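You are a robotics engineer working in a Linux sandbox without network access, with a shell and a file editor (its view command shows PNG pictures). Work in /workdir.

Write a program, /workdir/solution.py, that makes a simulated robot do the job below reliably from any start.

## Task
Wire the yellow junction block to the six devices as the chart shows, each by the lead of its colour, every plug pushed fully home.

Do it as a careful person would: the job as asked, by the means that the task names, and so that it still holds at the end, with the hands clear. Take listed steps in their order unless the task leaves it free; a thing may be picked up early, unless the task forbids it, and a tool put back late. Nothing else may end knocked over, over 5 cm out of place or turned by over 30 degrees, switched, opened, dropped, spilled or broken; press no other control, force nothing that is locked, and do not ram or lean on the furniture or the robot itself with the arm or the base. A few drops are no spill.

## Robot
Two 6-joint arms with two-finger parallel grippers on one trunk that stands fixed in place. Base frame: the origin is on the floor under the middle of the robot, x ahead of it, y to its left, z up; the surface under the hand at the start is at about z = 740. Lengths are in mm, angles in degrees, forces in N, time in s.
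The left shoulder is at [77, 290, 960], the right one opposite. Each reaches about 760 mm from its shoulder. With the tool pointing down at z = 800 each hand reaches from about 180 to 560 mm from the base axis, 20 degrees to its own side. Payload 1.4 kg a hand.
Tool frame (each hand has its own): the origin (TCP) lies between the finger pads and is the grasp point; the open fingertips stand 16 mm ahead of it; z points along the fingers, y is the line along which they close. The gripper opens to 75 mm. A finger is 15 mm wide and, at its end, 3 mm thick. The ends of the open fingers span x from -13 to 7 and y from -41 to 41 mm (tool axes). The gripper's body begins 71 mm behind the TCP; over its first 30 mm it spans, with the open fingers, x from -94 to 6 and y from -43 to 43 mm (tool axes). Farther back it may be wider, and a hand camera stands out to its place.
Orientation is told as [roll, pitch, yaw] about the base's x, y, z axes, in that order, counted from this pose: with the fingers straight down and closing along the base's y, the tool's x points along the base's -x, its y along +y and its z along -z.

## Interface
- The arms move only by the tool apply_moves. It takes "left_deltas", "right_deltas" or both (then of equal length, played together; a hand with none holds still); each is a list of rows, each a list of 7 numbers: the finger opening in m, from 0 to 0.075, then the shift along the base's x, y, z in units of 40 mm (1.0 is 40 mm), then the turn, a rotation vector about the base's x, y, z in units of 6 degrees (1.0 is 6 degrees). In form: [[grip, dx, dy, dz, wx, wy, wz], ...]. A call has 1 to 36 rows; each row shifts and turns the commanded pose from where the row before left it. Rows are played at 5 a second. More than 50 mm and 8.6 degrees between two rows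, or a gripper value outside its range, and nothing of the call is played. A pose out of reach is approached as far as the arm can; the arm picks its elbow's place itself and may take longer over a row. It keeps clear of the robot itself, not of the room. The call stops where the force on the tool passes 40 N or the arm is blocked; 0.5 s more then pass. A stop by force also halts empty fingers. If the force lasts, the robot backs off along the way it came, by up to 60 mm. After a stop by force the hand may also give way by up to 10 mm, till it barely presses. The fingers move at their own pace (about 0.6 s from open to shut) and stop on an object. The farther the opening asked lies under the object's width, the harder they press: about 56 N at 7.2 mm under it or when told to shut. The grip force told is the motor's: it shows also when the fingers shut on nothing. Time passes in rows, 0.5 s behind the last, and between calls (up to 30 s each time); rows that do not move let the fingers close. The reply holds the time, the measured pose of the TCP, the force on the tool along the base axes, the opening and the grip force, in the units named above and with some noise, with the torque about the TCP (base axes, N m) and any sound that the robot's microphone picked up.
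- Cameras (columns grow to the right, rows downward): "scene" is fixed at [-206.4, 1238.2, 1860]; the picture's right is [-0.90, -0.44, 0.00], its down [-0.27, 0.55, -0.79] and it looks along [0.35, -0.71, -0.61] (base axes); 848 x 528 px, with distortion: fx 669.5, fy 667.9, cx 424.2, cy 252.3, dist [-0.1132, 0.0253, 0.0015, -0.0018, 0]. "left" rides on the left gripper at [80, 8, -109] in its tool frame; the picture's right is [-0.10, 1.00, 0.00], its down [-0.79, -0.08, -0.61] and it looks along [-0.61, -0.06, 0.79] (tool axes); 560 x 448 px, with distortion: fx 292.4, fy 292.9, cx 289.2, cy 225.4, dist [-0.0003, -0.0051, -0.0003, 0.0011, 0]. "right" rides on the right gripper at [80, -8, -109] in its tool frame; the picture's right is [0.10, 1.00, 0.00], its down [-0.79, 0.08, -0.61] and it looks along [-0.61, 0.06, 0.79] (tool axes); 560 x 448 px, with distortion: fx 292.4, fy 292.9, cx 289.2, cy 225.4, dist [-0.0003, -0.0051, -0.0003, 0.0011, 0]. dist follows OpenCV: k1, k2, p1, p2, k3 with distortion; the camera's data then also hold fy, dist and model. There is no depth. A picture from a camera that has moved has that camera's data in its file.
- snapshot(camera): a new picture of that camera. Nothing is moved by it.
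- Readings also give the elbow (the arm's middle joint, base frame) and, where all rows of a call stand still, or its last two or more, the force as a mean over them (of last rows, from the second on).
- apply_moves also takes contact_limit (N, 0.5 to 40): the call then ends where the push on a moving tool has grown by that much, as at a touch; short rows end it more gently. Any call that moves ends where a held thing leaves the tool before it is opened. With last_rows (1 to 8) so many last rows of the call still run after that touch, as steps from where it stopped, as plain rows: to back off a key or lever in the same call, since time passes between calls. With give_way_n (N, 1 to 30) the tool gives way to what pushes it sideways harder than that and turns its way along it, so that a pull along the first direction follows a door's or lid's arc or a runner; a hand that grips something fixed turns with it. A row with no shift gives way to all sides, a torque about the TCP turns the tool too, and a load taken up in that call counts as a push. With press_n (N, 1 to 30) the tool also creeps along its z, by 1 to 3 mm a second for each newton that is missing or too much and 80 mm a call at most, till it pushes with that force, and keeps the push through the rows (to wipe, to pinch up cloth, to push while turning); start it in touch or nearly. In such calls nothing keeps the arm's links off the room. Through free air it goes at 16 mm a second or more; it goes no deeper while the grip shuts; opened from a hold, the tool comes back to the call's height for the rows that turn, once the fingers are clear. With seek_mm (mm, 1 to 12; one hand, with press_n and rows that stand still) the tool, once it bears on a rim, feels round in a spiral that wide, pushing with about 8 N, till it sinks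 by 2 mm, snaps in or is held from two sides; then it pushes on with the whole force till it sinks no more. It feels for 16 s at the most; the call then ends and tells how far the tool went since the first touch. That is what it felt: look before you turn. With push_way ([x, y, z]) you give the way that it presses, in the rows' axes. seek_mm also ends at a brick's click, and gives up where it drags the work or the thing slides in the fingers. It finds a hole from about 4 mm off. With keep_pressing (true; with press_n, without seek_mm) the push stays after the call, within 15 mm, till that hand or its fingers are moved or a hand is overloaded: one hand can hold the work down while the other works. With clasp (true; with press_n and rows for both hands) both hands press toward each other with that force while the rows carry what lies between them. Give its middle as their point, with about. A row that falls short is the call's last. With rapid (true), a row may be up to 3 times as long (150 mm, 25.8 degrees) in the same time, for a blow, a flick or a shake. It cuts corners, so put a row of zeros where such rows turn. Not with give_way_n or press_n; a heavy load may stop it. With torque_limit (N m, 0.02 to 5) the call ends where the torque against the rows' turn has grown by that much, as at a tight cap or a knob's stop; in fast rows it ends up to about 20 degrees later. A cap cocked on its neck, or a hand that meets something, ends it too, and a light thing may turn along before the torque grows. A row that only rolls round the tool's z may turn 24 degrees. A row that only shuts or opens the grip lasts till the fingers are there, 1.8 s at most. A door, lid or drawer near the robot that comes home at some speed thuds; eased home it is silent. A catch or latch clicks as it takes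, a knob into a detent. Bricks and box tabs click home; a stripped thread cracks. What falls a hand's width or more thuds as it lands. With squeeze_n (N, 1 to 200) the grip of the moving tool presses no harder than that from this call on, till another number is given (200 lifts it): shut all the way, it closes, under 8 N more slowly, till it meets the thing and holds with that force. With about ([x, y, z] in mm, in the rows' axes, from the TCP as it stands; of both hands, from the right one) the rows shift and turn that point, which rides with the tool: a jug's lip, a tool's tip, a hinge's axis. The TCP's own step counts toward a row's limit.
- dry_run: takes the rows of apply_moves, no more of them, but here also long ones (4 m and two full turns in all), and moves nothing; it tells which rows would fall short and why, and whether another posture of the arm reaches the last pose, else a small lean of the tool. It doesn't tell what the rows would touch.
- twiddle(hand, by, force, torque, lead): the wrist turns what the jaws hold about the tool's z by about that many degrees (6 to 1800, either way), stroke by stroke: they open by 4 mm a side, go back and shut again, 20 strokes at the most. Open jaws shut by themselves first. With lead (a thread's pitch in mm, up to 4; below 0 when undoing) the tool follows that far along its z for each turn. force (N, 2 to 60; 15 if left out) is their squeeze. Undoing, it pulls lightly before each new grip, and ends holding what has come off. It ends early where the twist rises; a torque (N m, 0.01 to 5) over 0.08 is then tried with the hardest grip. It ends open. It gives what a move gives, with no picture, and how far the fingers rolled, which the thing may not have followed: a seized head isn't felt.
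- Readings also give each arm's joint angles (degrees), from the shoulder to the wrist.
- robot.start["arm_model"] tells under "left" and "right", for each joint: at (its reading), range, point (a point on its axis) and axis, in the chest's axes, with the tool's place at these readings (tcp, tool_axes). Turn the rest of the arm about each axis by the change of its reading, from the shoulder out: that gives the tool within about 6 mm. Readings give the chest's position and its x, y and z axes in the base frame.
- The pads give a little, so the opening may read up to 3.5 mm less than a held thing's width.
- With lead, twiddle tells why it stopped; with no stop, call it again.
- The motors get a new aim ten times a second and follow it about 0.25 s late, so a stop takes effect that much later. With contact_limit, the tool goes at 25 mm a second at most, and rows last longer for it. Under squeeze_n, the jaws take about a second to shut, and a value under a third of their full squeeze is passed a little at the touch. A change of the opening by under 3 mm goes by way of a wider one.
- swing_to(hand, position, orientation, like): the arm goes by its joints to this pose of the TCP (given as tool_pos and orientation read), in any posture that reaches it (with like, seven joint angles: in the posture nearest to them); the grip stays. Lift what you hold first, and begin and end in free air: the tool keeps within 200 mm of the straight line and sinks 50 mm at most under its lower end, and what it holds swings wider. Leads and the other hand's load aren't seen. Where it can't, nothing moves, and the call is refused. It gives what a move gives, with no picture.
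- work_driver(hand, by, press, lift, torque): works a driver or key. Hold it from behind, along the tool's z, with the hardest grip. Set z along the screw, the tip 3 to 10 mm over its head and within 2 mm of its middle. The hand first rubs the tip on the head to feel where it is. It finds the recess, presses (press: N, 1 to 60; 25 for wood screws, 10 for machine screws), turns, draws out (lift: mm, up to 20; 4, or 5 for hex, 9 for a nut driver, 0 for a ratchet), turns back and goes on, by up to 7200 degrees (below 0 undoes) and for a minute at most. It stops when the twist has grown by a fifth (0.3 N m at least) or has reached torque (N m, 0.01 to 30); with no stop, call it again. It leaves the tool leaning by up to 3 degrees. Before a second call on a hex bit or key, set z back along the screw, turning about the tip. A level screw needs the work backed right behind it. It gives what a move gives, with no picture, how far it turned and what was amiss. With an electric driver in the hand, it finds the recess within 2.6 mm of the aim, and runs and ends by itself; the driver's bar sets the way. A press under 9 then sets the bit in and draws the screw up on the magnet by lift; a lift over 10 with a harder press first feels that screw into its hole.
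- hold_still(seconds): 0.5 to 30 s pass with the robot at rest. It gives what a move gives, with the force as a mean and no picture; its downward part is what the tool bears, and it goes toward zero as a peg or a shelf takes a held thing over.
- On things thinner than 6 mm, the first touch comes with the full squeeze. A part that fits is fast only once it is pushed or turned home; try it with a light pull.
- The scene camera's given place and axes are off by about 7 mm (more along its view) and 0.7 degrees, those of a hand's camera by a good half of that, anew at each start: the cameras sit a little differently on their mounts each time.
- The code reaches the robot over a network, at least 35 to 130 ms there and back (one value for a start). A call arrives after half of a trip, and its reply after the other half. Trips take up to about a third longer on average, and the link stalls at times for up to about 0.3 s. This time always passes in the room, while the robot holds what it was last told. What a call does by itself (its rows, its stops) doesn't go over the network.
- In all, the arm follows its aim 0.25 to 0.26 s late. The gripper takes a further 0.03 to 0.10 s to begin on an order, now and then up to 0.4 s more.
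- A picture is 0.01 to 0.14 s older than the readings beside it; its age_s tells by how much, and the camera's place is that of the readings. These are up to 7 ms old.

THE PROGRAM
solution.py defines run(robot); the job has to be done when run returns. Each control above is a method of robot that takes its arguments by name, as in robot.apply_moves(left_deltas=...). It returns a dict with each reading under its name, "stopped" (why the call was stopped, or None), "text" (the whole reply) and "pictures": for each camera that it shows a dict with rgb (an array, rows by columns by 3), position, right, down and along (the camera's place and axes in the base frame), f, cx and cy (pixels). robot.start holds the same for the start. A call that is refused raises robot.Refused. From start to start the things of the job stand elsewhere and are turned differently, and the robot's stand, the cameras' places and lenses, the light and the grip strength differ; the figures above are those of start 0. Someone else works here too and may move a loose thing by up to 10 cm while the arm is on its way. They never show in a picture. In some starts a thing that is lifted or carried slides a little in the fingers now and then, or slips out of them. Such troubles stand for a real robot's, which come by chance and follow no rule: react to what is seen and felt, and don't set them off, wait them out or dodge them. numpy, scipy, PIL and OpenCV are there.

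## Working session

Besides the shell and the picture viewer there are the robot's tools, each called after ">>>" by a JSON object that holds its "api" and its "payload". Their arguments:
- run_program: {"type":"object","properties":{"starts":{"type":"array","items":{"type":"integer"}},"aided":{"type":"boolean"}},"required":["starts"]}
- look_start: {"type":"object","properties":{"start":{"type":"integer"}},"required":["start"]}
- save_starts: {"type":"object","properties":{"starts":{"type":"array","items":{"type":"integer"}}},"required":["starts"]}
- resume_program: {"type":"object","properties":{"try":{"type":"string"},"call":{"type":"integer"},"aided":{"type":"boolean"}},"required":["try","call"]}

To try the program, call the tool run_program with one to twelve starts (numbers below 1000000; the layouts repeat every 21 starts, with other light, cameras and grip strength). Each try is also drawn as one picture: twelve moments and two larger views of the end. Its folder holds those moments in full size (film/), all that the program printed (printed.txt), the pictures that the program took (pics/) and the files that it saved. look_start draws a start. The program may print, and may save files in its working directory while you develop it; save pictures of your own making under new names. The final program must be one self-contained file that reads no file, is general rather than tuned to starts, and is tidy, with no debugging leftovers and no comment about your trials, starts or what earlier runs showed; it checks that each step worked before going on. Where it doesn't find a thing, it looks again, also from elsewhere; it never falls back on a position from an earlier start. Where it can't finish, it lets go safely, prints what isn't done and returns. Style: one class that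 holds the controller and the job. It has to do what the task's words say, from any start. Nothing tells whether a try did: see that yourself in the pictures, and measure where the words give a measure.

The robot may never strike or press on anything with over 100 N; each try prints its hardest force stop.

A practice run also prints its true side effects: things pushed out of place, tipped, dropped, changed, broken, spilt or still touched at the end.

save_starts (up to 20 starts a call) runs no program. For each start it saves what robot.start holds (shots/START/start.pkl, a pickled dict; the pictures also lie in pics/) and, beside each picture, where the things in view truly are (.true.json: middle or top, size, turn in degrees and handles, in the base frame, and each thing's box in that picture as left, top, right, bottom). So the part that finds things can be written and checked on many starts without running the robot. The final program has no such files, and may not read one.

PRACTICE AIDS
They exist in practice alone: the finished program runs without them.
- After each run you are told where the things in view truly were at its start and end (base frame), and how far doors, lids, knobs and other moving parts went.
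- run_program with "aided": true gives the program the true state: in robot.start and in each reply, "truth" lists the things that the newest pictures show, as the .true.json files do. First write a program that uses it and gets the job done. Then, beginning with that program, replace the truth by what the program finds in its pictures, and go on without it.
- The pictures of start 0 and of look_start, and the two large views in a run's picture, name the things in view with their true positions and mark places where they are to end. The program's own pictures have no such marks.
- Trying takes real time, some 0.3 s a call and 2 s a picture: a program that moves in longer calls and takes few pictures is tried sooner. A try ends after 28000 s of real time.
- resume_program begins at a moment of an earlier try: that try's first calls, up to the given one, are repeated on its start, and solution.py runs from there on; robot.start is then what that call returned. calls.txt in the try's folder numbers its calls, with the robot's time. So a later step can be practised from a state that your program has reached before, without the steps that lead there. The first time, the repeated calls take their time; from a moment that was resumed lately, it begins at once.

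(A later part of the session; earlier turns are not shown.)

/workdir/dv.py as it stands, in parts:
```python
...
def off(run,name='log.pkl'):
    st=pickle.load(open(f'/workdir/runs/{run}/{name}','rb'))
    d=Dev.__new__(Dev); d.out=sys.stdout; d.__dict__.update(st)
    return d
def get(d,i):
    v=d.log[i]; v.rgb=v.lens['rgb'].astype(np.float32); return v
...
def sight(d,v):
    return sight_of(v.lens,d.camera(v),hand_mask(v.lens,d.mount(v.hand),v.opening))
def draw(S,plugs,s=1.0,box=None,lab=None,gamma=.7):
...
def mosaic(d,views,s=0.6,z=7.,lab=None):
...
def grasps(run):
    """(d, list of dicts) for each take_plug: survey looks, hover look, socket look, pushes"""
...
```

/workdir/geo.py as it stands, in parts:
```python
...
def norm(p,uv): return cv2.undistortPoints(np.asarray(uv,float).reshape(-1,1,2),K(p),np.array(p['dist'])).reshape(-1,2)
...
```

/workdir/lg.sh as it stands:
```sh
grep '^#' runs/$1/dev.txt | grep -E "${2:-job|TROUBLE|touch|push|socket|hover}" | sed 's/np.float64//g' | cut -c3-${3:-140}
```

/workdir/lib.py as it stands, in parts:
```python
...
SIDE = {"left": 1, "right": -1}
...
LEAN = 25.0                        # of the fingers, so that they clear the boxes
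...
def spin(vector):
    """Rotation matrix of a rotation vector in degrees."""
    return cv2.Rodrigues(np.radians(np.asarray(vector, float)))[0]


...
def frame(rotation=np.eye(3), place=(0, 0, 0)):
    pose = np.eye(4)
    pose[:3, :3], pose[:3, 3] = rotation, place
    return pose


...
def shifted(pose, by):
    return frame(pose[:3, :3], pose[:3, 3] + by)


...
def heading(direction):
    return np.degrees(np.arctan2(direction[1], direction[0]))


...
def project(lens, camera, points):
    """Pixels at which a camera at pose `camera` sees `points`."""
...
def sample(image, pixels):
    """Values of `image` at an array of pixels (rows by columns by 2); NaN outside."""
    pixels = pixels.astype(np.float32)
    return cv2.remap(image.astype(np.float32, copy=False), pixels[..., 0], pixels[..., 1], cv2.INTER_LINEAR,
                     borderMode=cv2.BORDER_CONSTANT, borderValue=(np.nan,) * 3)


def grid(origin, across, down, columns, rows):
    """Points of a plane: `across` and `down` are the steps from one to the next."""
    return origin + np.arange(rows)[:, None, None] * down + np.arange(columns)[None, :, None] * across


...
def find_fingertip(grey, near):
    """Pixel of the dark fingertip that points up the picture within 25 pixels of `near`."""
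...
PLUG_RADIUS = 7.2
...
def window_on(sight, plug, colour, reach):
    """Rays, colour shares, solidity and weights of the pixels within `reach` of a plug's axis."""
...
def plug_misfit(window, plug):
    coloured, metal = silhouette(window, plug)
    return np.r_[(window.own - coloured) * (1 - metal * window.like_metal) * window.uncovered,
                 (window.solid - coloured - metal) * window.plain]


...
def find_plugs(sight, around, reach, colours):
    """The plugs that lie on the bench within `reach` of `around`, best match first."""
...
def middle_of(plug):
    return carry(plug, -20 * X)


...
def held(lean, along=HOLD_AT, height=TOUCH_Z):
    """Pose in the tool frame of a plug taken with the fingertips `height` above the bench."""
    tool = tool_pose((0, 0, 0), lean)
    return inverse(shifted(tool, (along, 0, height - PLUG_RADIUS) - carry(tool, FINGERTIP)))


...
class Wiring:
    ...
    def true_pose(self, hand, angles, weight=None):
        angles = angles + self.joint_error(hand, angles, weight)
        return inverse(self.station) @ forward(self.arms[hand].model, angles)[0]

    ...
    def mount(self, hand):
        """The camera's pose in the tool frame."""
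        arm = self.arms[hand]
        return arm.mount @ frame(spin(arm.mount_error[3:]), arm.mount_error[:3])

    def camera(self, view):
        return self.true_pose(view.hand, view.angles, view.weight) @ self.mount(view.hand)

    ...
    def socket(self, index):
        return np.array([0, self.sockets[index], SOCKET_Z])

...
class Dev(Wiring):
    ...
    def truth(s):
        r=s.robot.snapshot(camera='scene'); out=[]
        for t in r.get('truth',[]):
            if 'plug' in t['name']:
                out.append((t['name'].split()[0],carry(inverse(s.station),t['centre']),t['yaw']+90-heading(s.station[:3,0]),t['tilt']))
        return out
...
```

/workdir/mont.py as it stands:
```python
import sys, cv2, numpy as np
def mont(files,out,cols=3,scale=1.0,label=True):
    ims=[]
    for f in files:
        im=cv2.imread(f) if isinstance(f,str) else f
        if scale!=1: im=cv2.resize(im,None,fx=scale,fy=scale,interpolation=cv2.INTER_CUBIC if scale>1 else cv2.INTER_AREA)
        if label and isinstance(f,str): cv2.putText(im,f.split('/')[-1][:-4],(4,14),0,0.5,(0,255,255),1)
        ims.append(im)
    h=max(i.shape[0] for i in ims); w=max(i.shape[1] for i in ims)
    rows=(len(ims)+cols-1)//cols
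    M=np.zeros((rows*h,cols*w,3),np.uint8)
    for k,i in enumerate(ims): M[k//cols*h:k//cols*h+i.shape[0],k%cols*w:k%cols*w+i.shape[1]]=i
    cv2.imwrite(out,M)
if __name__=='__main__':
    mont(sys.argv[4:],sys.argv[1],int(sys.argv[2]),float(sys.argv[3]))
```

View /workdir/tmp/a.png

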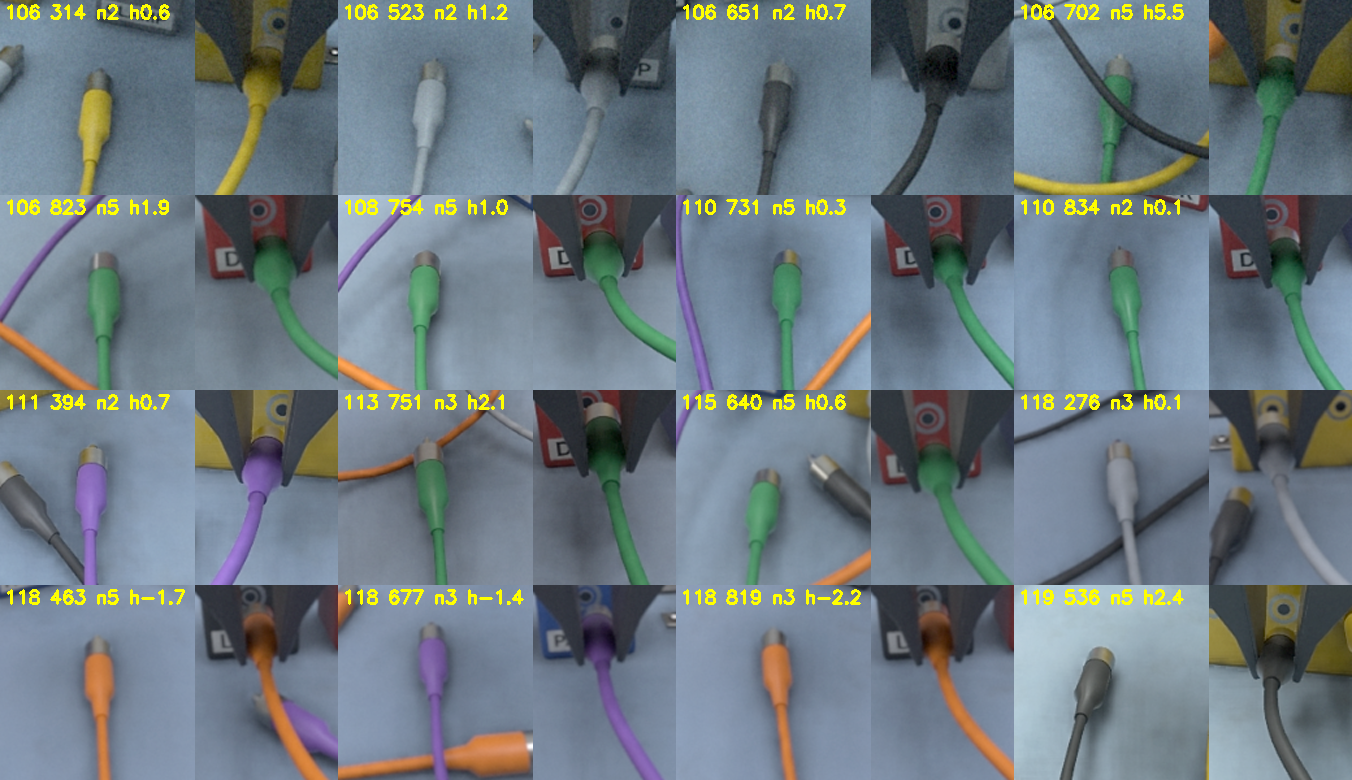

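```bash
cd /workdir && cat > t9.py <<'E'
from dv import *
def tilted(middle,yaw,pitch):
    p=frame(spin(yaw*Z)@spin(pitch*Y)); s=np.sin(np.radians(pitch))
    z=PLUG_RADIUS+max(20*s,-10*s)   # nose down: collar on the bench
    return shifted(p,np.r_[middle[:2],z]+20*p[:3,0])
def fit4(sight,guess,colour):
    pose_of=lambda v: tilted(middle_of(guess)[:2]+v[:2],heading(guess[:3,0])+2*v[2],4*v[3])
    misfit=lambda v: np.r_[plug_misfit(window,pose_of(v)),v/10]
    slopes=lambda v: np.transpose([misfit(v+s)-misfit(v-s) for s in .5*np.eye(4)])
    best=np.zeros(4)
    for _ in range(2):
        window=window_on(sight,pose_of(best),colour,12); best=least_squares(misfit,best,jac=slopes,method='lm',ftol=1e-3).x
    return pose_of(best),best
for s in (106,108,110,111,113,115,118,119):
    d,G=grasps(f'016_start{s}'); row=[]
    for g in G:
        if g['kind']=='plug' and g['push']:
            v=get(d,g['looks'][0]); S=sight(d,v); P=find_plugs(S,g['xy'],40,[g['colour']]); P=min(P,key=lambda p:np.linalg.norm(middle_of(p.pose)[:2]-g['xy']))
            pose,b=fit4(S,P.pose,g['colour'])
            row.append(f"{v.hand[0]}{g['colour'][:2] if g['colour']!='grey' else 'gy'}{4*b[3]:+.0f}"+('' if g['push'][0][0] else '*'*min(3,len(g['push'])-1)))
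    print(s,*row)
E
python3 t9.py
```

```text
106 lpu+5 lpu+4 lor+4 lor+5 rye+6* rye+6 lgy+4 rgy+8* rbl+3 rbl+6* rgr+1*** lgr+9*** lgr+6
108 rye+3 rye+3 lgy+4 rgy+7 rbl+2 rbl+3 lpu+4 lpu+2 lor+4 lor+4 rgr+4 lgr+10*** lgr+6
110 lpu+3 lpu+4 rbl+1 rbl+2 lor+2 lor+3 rye+3 rye+4 rgr+2 lgr+10*** lgr+3* rgy+3 lgy+4
111 rye+3 rye+3 lgy+2 rgy+5 lpu+4 rpu+5* lor+6 lor+5 rbl+4 rbl+6 rgr+3 lgr+8
113 rye+4 rye+4 lor+3 lor+4 lgy+3 rgy+7 rbl+3 rbl+5 lpu+4 lpu+9 rgr+3 lgr-4**
115 rye+3 rye+4 rgy+4 lgy+3 lpu+2 rpu+6 lor+6 lor+4 rgr+3 lgr+15*** lgr+5
118 rye+4 rye+2 rgy+4 lgy-4** rbl+4 rbl+7 lor+3*** lpu+3 lpu+5** lor+4 lor+3** rgr+4 lgr+3
119 rye+6 rye+5 lor+3 lor+3 lgy+4 rgy+4 rbl+3 rbl+10*** rbl+5 rgr+6 lgr+7 lpu+3 lpu+6
```

```bash
cd /workdir && python3 - <<'E'
s=open('t9.py').read(); s=s[:s.index('for s in (106')]
open('t10.py','w').write(s)
E
cat > t9.py <<'E'
from t10 import *
import re
for run in ('014_start4','014_start0','013_start2'):
    d=off(run); row=[]
    for i,v in enumerate(d.log):
        if v.tag.startswith('carried') and v.truth:
            c=v.colour; j=max(k for k in range(i) if 20<d.log[k].opening<30 ); h=get(d,j); S=sight(d,h)
            T=d.true_pose(h.hand,h.angles,h.weight); xy=middle_of(T@held(LEAN))[:2]
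            P=find_plugs(S,xy,40,[c]); P=min(P,key=lambda p:np.linalg.norm(middle_of(p.pose)[:2]-xy))
            pose,b=fit4(S,P.pose,c); n,p,y,t=v.truth[0]
            row.append(f"{c[:2]}{4*b[3]:+.0f}/{90-t}")
    print(run,*row)
ims=[]
for s,t in ((108,754),(108,858),(115,640),(113,751)):
    d,G=grasps(f'016_start{s}'); g=min(G,key=lambda g:abs(g['t']-t)); v=get(d,g['looks'][0]); S=sight(d,v)
    P=min(find_plugs(S,g['xy'],40,[g['colour']]),key=lambda p:np.linalg.norm(middle_of(p.pose)[:2]-g['xy'])); pose,b=fit4(S,P.pose,g['colour'])
    ims.append(draw(S,[pose],4,(235,300,305,410),f'{4*b[3]:.0f}'))
mont(ims,'tmp/a.png',4)
E
python3 t9.py
```

```text
014_start4 pu+4/0 pu+1/0 or+0/-3 or+5/0 bl+2/0 bl-1/0 gr+8/0 gr+7/2 gr+5/0 gr+14/15 gr+5/0
014_start0 gr-1/-1 gr+5/1 pu+2/0 pu+8/6 or+4/-1 or+2/-1 bl+0/0 bl+7/4 gr+4/-1 gr+10/4
013_start2 gr+4/0 gr+7/3 pu+5/0 pu+5/0 or+5/0 or+6/0 bl+4/0 bl+5/-1 gr+7/0 gr+5/1
```

View /workdir/tmp/a.png

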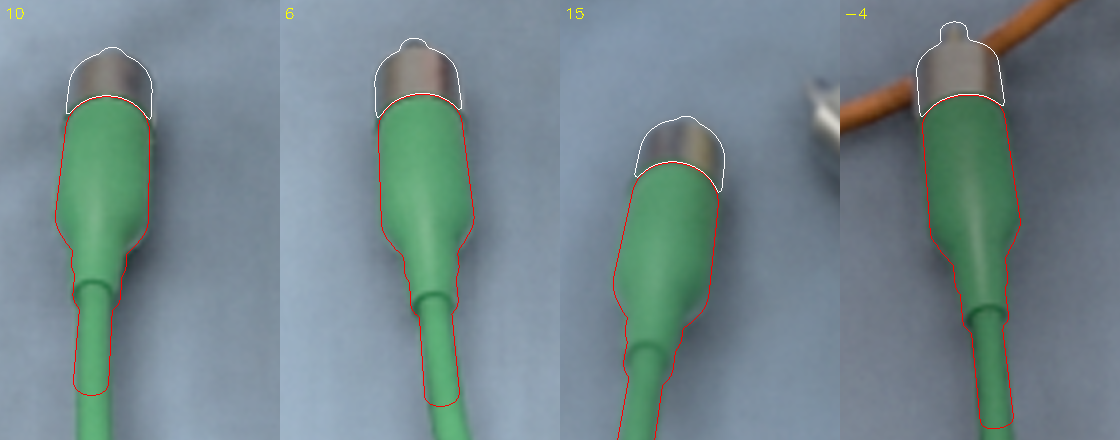

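```bash
cd /workdir && cat > t9.py <<'E'
from t10 import *
ims=[]
for s,h in ((118,'left'),(106,'right'),(119,'left')):
    d,G=grasps(f'016_start{s}'); n=0
    for g in G:
        if g['kind']=='plug' and g['push']:
            v=get(d,g['looks'][1])
            if v.hand!=h or n>=7-3*(s==119): continue
            n+=1
            S=sight(d,v); T=d.true_pose(h,v.angles,v.weight)
            ims.append(draw(S,[T@held(LEAN)],2.2,(235,205,315,315),f"{s} {g['t']:.0f} n{len(g['push'])} h{g['height']}"))
    print(s,d.arms[h].offsets.round(1),d.arms[h].mount_error.round(1))
mont(ims,'tmp/a.png',7)
E
python3 t9.py;  sh lg.sh 016_start118 'socket [0-9]|push' | awk '{printf "%s | ", $0}' | sed 's/push//g;s/deep//g;s/pulled//g;s/  */ /g' | cut -c1-1500
```

```text
118 [-3.  -2.2  2.8  2.4 -1.   2.2  1.2  1.1  0.3  0.6  1.   0.6] [ -6.   -2.7 -10.8   0.1   0.6  -1. ]
106 [-1.4 -0.6  0.2  3.3 -1.8  2.2  0.1 -0.  -0.4 -0.3 -0.2 -0.2] [-3.   2.3  1.5  0.3  0.8  0.2]
119 [ 1.2 -0.4 -0.6  1.6  0.9  0.2 -0.1 -0.4  0.1 -0.2  0.1 -0.4] [ 0.4  4.3 -3.9  0.4  0.3 -0.1]
131.6 socket 8 [] | 140.6 [0. 0. 0.] True 2.9 -4.9 | 175.2 socket 5 [[-1.7, -0.5]] | 183.0 [0. 0. 0.] True 4.4 -4.7 | 253.2 socket 9 [] | 262.2 [0. 0. 0.] True 4.3 -3.8 | 295.2 socket 0 [] | 304.0 [0. 0. 0.] False 7.2 -3.6 | 314.9 [0. 0. 2.5] False 0.3 -24.3 | 326.9 [ 0. 0. -2.5] True 8.7 -0.7 | 397.3 socket 10 [[-0.2, -1.0]] | 407.4 [0. 0. 0.] True 2.0 -5.5 | 439.4 socket 4 [[-1.9, 0.3]] | 449.5 [0. 0. 0.] True 5.6 -3.7 | 516.4 socket 11 [] | 526.5 [0. 0. 0.] False 1.7 -27.3 | 537.6 [0. 0. 2.5] False 1.8 -5.9 | 548.7 [ 0. 0. -2.5] False -2.7 -26.7 | 560.9 [0. 2.5 0. ] False 1.6 -5.5 | 574.6 [ 0. -2.5 0. ] False -2.8 -29.5 | 653.9 socket 3 [[-0.7, -0.7]] | 662.7 [0. 0. 0.] True 6.7 -3.6 | 693.7 socket 7 [] | 703.9 [0. 0. 0.]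 False 4.0 -4.1 | 715.2 [0. 0. 2.5] False 2.6 -24.1 | 727.4 [ 0. 0. -2.5] True 6.2 -2.1 | 795.2 socket 1 [[0.1, 0.1]] | 805.2 [0. 0. 0.] True 6.9 -2.8 | 836.6 socket 11 [] | 845.6 [0. 0. 0.] False 1.0 -25.1 | 856.8 [0. 0. 2.5] False 0.9 -7.0 | 867.9 [ 0. 0. -2.5] True 4.3 -3.3 | 938.3 socket 2 [[-2.1, 0.9]] | 948.4 [0. 0. 0.] True 5.7 -4.6 | 1020.5 socket 2 [[0.2, -0.3]] | 1029.3 [0. 0. 0.] True 4.5 -5.3 | 1059.3 socket 6 [[2.3, -0.2]] | 1069.5 [0. 0. 0.] True 4.0 -3.6 | 
```

View /workdir/tmp/a.png

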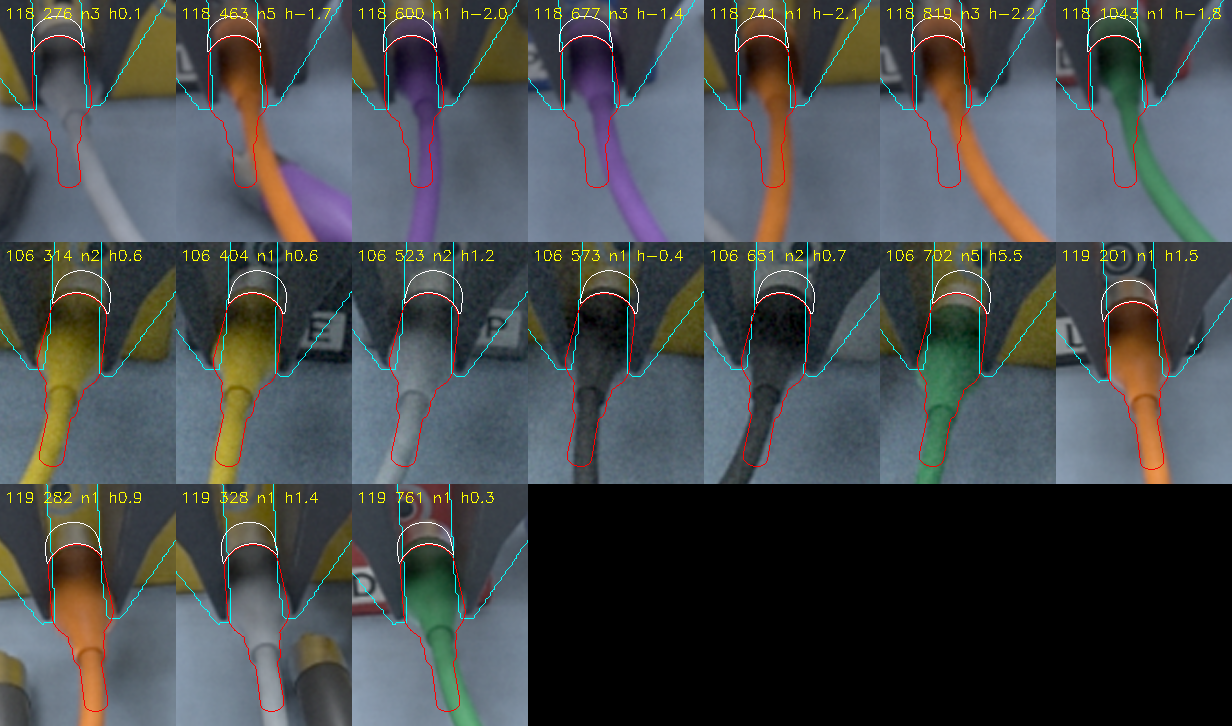

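```bash
cd /workdir && grep -E "^(left|right|views)" runs/016_start118/dev.txt | cut -c1-260; cat > t9.py <<'E'
from dv import *
ims=[]
for s in (118,106,110,113):
    d=off(f'016_start{s}')
    for h in SIDE:
        V=[v for v in d.views if v.hand==h]; grey=np.percentile([v.lens['rgb'].mean(2) for v in V],80,axis=0)
        lens,pts,px=d.arms[h].fingertips
        for k in range(2):
            n=project(lens,d.arms[h].mount,pts)[k]; c=n.round().astype(int)
            im=cv2.cvtColor(cv2.resize(grey[c[1]-30:c[1]+30,c[0]-25:c[0]+25].astype(np.uint8),None,fx=3,fy=3,interpolation=cv2.INTER_CUBIC),cv2.COLOR_GRAY2BGR)
            for q,col in ((px[k],(0,0,255)),(n,(255,0,0)),(project(lens,d.mount(h),pts)[k],(0,255,0))): cv2.circle(im,((q-c+(25,30)+.5)*3).astype(int).tolist(),2,col,-1)
            cv2.putText(im,f'{s}{h[0]}',(2,12),0,.4,(0,255,255),1); ims.append(im)
mont(ims,'tmp/a.png',8)
E
python3 t9.py
```

```text
left [-3.04 -2.19  2.81  2.39 -0.96  2.2   1.25  1.1   0.33  0.62  1.01  0.62] [ -6.    -2.69 -10.76   0.1    0.56  -1.  ] [[223.9, 199.5], [370.5, 190.5]]
right [ 2.19 -0.66 -0.17  0.71 -0.58 -1.73 -0.25 -0.5  -0.28 -0.49 -0.13 -0.54] [-0.59 -5.52  1.66  0.1  -0.11  0.55] [[211.2, 193.2], [370.4, 205.0]]
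views [(10, 1.3), (9, 1.0), (6, 1.0), (8, 2.6), (6, 1.8), (5, 1.1), (8, 0.7), (9, 1.0), (10, 0.7), (9, 0.5), (6, 0.7), (7, 0.6), (7, 0.7), (4, 0.7), (8, 0.3), (9, 0.7)]
```

View /workdir/tmp/a.png

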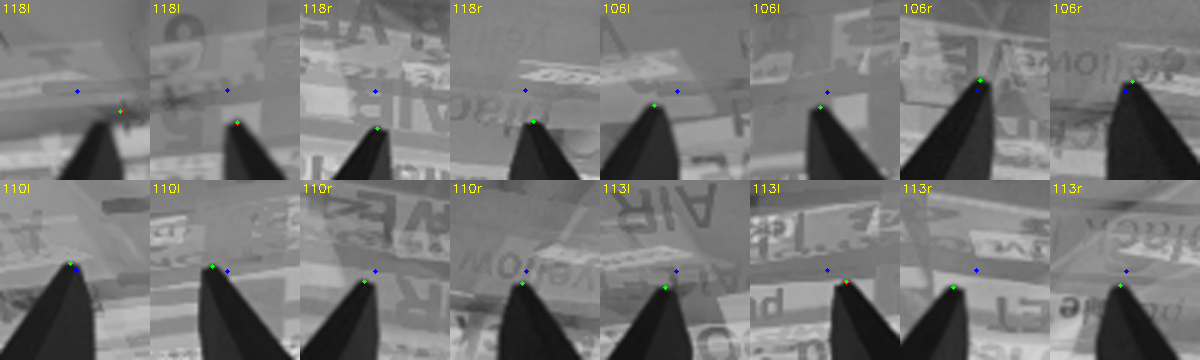

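```bash
cd /workdir && cat > t9.py <<'E'
from dv import *
import glob
for r in sorted(glob.glob('runs/01[46]_*')):
    d=off(r[5:]); row=[]
    for h in SIDE:
        V=[v for v in d.views if v.hand==h]; G=np.array([v.lens['rgb'].mean(2) for v in V])
        lens,pts,px=d.arms[h].fingertips; n=project(lens,d.arms[h].mount,pts)
        q=[find_fingertip(G.max(0),a) for a in n]
        row.append(None if any(a is None for a in q) else (np.array(q)-px).round(1).ravel().tolist()); row.append(round(np.linalg.norm(q[0]-q[1])/np.linalg.norm(n[0]-n[1]),3))
    print(r[5:],*row,[round(float(np.mean([np.abs(project(v.lens,d.camera(v),[d.socket(k) for k in v.sockets])-list(v.sockets.values())).mean() for v in d.views if v.hand==h])),2) for h in SIDE])
E
python3 t9.py; sh lg.sh 016_start106 'socket [0-9]|push' | sed -n 9,26p | awk '{printf "%s | ", $0}' | sed 's/push//g;s/deep//g;s/pulled//g;s/  */ /g'; echo; grep -B8 -m1 "378.4 push" runs/016_start106/dev.txt | cut -c1-130
```

```text
014_start0 [0.5, 0.5, -0.1, -0.2] 0.997 [0.4, 0.0, -0.9, -1.2] 1.05 [0.57, 0.22]
368.6 socket 5 [] | 378.4 [0. 0. 0.] False -3.6 -22.8 | 390.4 [0. 0. 2.5] True 4.6 -4.8 | 421.4 socket 6 [] | 430.3 [0. 0. 0.] True 0.8 -6.3 | 499.7 socket 0 [[0.6, -0.1]] | 509.9 [0. 0. 0.] True 4.9 -4.0 | 540.1 socket 9 [] | 547.8 [0. 0. 0.] False -4.7 -26.2 | 559.8 [0. 0. 2.5] True 3.5 -4.6 | 630.1 socket 4 [[-2.2, -1.2]] | 637.6 [0. 0. 0.] True 3.8 -5.6 | 666.1 socket 10 [[0.8, -3.4]] | 676.1 [0. 0. 0.] False -9.2 -27.5 | 688.3 [0. 0. 2.5] True -0.6 -7.3 | 755.8 socket 2 [] | 764.5 [0. 0. 0.] False -1.1 -22.1 | 775.2 [0. 0. 2.5] False -1.1 -22.7 | 
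LOOK 46 right 
# 368.6 socket 5 []
  t 370.2 r n 5 {} tcp [-37.3 -93.9  50.3] lag [-1.8 -1.1  0.2] F [-2.1, -0.1, -0.8] w 12.6 49.9 
  t 371.4 r n 3 {} tcp [-40.9 -95.8  48.6] lag [-0.1 -0.2  2.3] F [2.4, 0.9, 0.3] w 12.6 50.5 
  t 372.6 r n 3 {} tcp [-38.  -94.1  52.3] lag [-1.2 -1.2  0.3] F [-1.6, -0.4, -0.2] w 12.6 49.5 
  t 373.7 r n 3 {} tcp [-35.  -94.7  49.1] lag [ 8.4 -0.7  3.9] F [-5.6, -2.5, -1.6] w 12.6 50.0 
  t 376.3 r n 10 {} tcp [-29.6 -97.2  51.7] lag [66.9  9.  39.6] F [-12.9, 2.7, -2.6] w 12.6 49.9 
  t 378.4 r n 8 {} tcp [-47.6 -99.2  47.2] lag [-1.7 -1.3 -0.9] F [1.4, 1.7, -0.5] w 12.6 49.7 
# 378.4 push [0. 0. 0.] False deep -3.6 pulled -22.8Traceback (most recent call last):
  File "/workdir/t9.py", line 9, in <module>
    row.append(None if any(a is None for a in q) else (np.array(q)-px).round(1).ravel().tolist()); row.append(round(np.linalg.norm(q[0]-q[1])/np.linalg.norm(n[0]-n[1]),3))
                                                                                                                                   ~~~~^~~~~
TypeError: unsupported operand type(s) for -: 'float' and 'NoneType'
```

```bash
cd /workdir && cat > t9.py <<'E'
from dv import *
import glob
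def find_fingertip(grey, near):
    zoom, half = 4, 30
    corner = np.round(near) - half
    patch = sample(grey, grid(corner, np.array([1, 0]) / zoom, np.array([0, 1]) / zoom, 2 * half * zoom, 80 * zoom))
    edge = SH*np.percentile(patch[:40 * zoom], 30) + (1-SH)*np.percentile(patch[-20 * zoom:], 10)
    dark = cv2.morphologyEx((patch < edge).astype(np.uint8), cv2.MORPH_OPEN, np.ones((5, 5), np.uint8))
    labels = cv2.connectedComponents(dark)[1]
    if not labels[-1].any():
        return None
    finger = labels == np.bincount(labels[-1][labels[-1] > 0]).argmax()
    top = finger.any(1).argmax()
    span = np.flatnonzero(finger[min(top + 2 * zoom, len(finger) - 1)])
    if top == 0 or len(span) > 12 * zoom:
        return None
    return corner + np.array([span.mean(), top]) / zoom
SH=.45; ims=[]
for r in sorted(glob.glob('runs/01[46]_*')):
    d=off(r[5:]); row=[]
    for h in SIDE:
        V=[v for v in d.views if v.hand==h]+[v for v in d.log if v.hand==h and v.opening>70][8:12]; G=np.array([v.lens['rgb'].mean(2) for v in V])
        lens,pts,px=d.arms[h].fingertips; n=project(lens,d.arms[h].mount,pts)
        g=np.sort(G[:8],0)[-1]
        q=[find_fingertip(g,a) for a in n]
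        row.append([None if a is None else (a-p).round(1).tolist() for a,p in zip(q,px)])
        for k in range(2):
            if q[k] is None or np.abs(q[k]-px[k]).max()>1:
                c=n[k].round().astype(int); im=cv2.cvtColor(cv2.resize(g[c[1]-30:c[1]+50,c[0]-30:c[0]+30].astype(np.uint8),None,fx=2,fy=2),cv2.COLOR_GRAY2BGR); cv2.putText(im,r[14:]+h[0],(2,12),0,.4,(0,255,255),1); ims.append(im)
    print(r[5:],*row)
mont(ims,'tmp/a.png',8)
E
python3 t9.py
```

```text
014_start0 [[0.2, 1.0], [0.1, 0.5]] [[0.4, 0.0], [-0.1, 0.0]]
014_start1 [[0.0, 0.2], [0.0, 0.2]] [[0.1, 0.0], [0.5, 0.2]]
014_start4 [[-0.1, 0.0], [-0.1, 0.2]] [[-0.2, -0.2], [-0.1, 0.2]]
014_start5 [[0.0, 0.0], [0.0, 0.0]] [[0.0, -0.2], [-0.1, 0.5]]
016_start106 [[-0.1, 0.0], [0.2, 0.2]] [[0.1, -0.2], [0.1, 0.2]]
016_start108 [[0.1, 0.0], [0.0, 0.0]] [[-0.1, 0.0], [0.1, 0.2]]
016_start110 [[0.0, 0.2], [-0.1, -0.2]] [[-0.1, 0.2], [0.2, 0.2]]
016_start111 [[0.1, 0.0], [-0.1, 0.0]] [[0.1, 0.2], [0.0, 0.2]]
016_start113 [[-0.1, 0.2], [0.0, 0.2]] [[0.0, 0.0], [0.1, 0.0]]
016_start115 [[-0.1, 0.0], [0.0, 0.5]] [[0.0, 0.0], [0.0, 0.0]]
016_start118 [[-6.9, 4.2], [0.0, 0.2]] [[0.0, 0.0], [0.1, 0.5]]
016_start119 [[0.2, 0.0], [0.1, 0.0]] [[0.1, 0.0], [0.0, 0.2]]
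```

View /workdir/tmp/a.png

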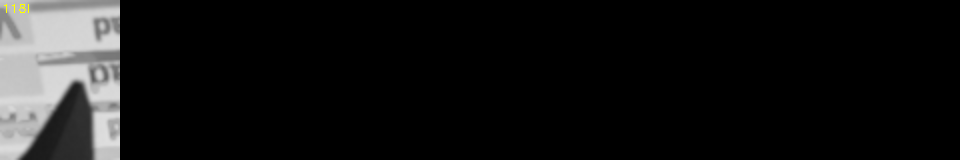

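```bash
cd /workdir && cat >> dv.py <<'E'
def tiles(picks,s=0.6,cols=3):
    ims=[]
    for run,times in picks:
        d=off(run); looks=[]; ev=[]
        for l in open(f'/workdir/runs/{run}/dev.txt'):
            if l.startswith('LOOK'): looks.append(int(l.split()[1]))
            if l.startswith('#') and ' plugs ' in l: ev.append([float(l.split()[1]),looks[-4:],''])
            if '== job' in l: ev[-1][2]=l.replace('np.float64','').split('== job')[1].strip()
        for t in times:
            e=min(ev,key=lambda e:abs(e[0]-t))
            ims.append(mosaic(d,[d.log[i] for i in e[1] if d.log[i].opening>70],s,lab=f'{run[9:]} {e[0]:.0f} {e[2][:50]}'))
    mont(ims,'tmp/a.png',cols)
E
python3 -c "
from dv import *
tiles([('016_start115',(90,210,330,450,560,778)),('016_start111',(750,)),('016_start110',(286,)),('016_start118',(962,)),('016_start106',(100,570,702))])"; sh lg.sh 016_start110 plugs 330| grep ^286;  sh lg.sh 016_start118 plugs 130| grep ^96; sh lg.sh 016_start111 plugs 130| grep ^7[4-9]; sh lg.sh 016_start106 plugs 130| grep ^70
```

```text
286.8 plugs [('orange', [-128.0, 77.0], -12, 0.99, 0.0), ('orange', [-112.0, 159.0], -11, 0.98, 1.41), ('yellow', [-115.0, -244.0], 1, 0.99, 0.0), ('yellow', [-118.0, -180.0], 2, 0.99, 0.0), ('green', [-143.0, -387.0], -21, 0.99, 0.0), ('green', [-115.0, -310.0], -27, 0.97, 0.19), ('grey', [-89.0, -29.0], 21, 0.98, 0.46), ('gr
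962.1 plugs [('green', [-138.0, 177.0], 33, 0.99, 2.46)] [0, 1, 2, 3, 4, 5, 7, 8, 9, 10, 11] lost set() doubt set()
77.6 plugs [('orange', [-99.0, 173.0], -16, 0.99, 0.0), ('orange', [-76.0, 253.0], -15, 0.99, 0.0), ('yellow', [-150.0, -229.0],
758.5 plugs [('green', [-81.0, 145.0], 23, 0.88, 0.03)] [0, 1, 2, 3, 4, 5, 7, 8, 9, 10, 11] lost set() doubt set()
774.0 plugs [('green', [-81.0, 144.0], 23, 0.93, 0.02)] [0, 1, 2, 3, 4, 5, 7, 8, 9, 10, 11] lost set() doubt set()
789.4 plugs [('green', [-81.0, 145.0], 23, 0.94, 0.04)] [0, 1, 2, 3, 4, 5, 7, 8, 9, 10, 11] lost set() doubt set()
702.4 plugs [('green', [-168.0, -199.0], 14, 0.96, 0.34), ('green', [-146.0, -279.0], 16, 0.95, 0.85)] [0, 1, 3, 4, 5, 6, 7, 9, 
```

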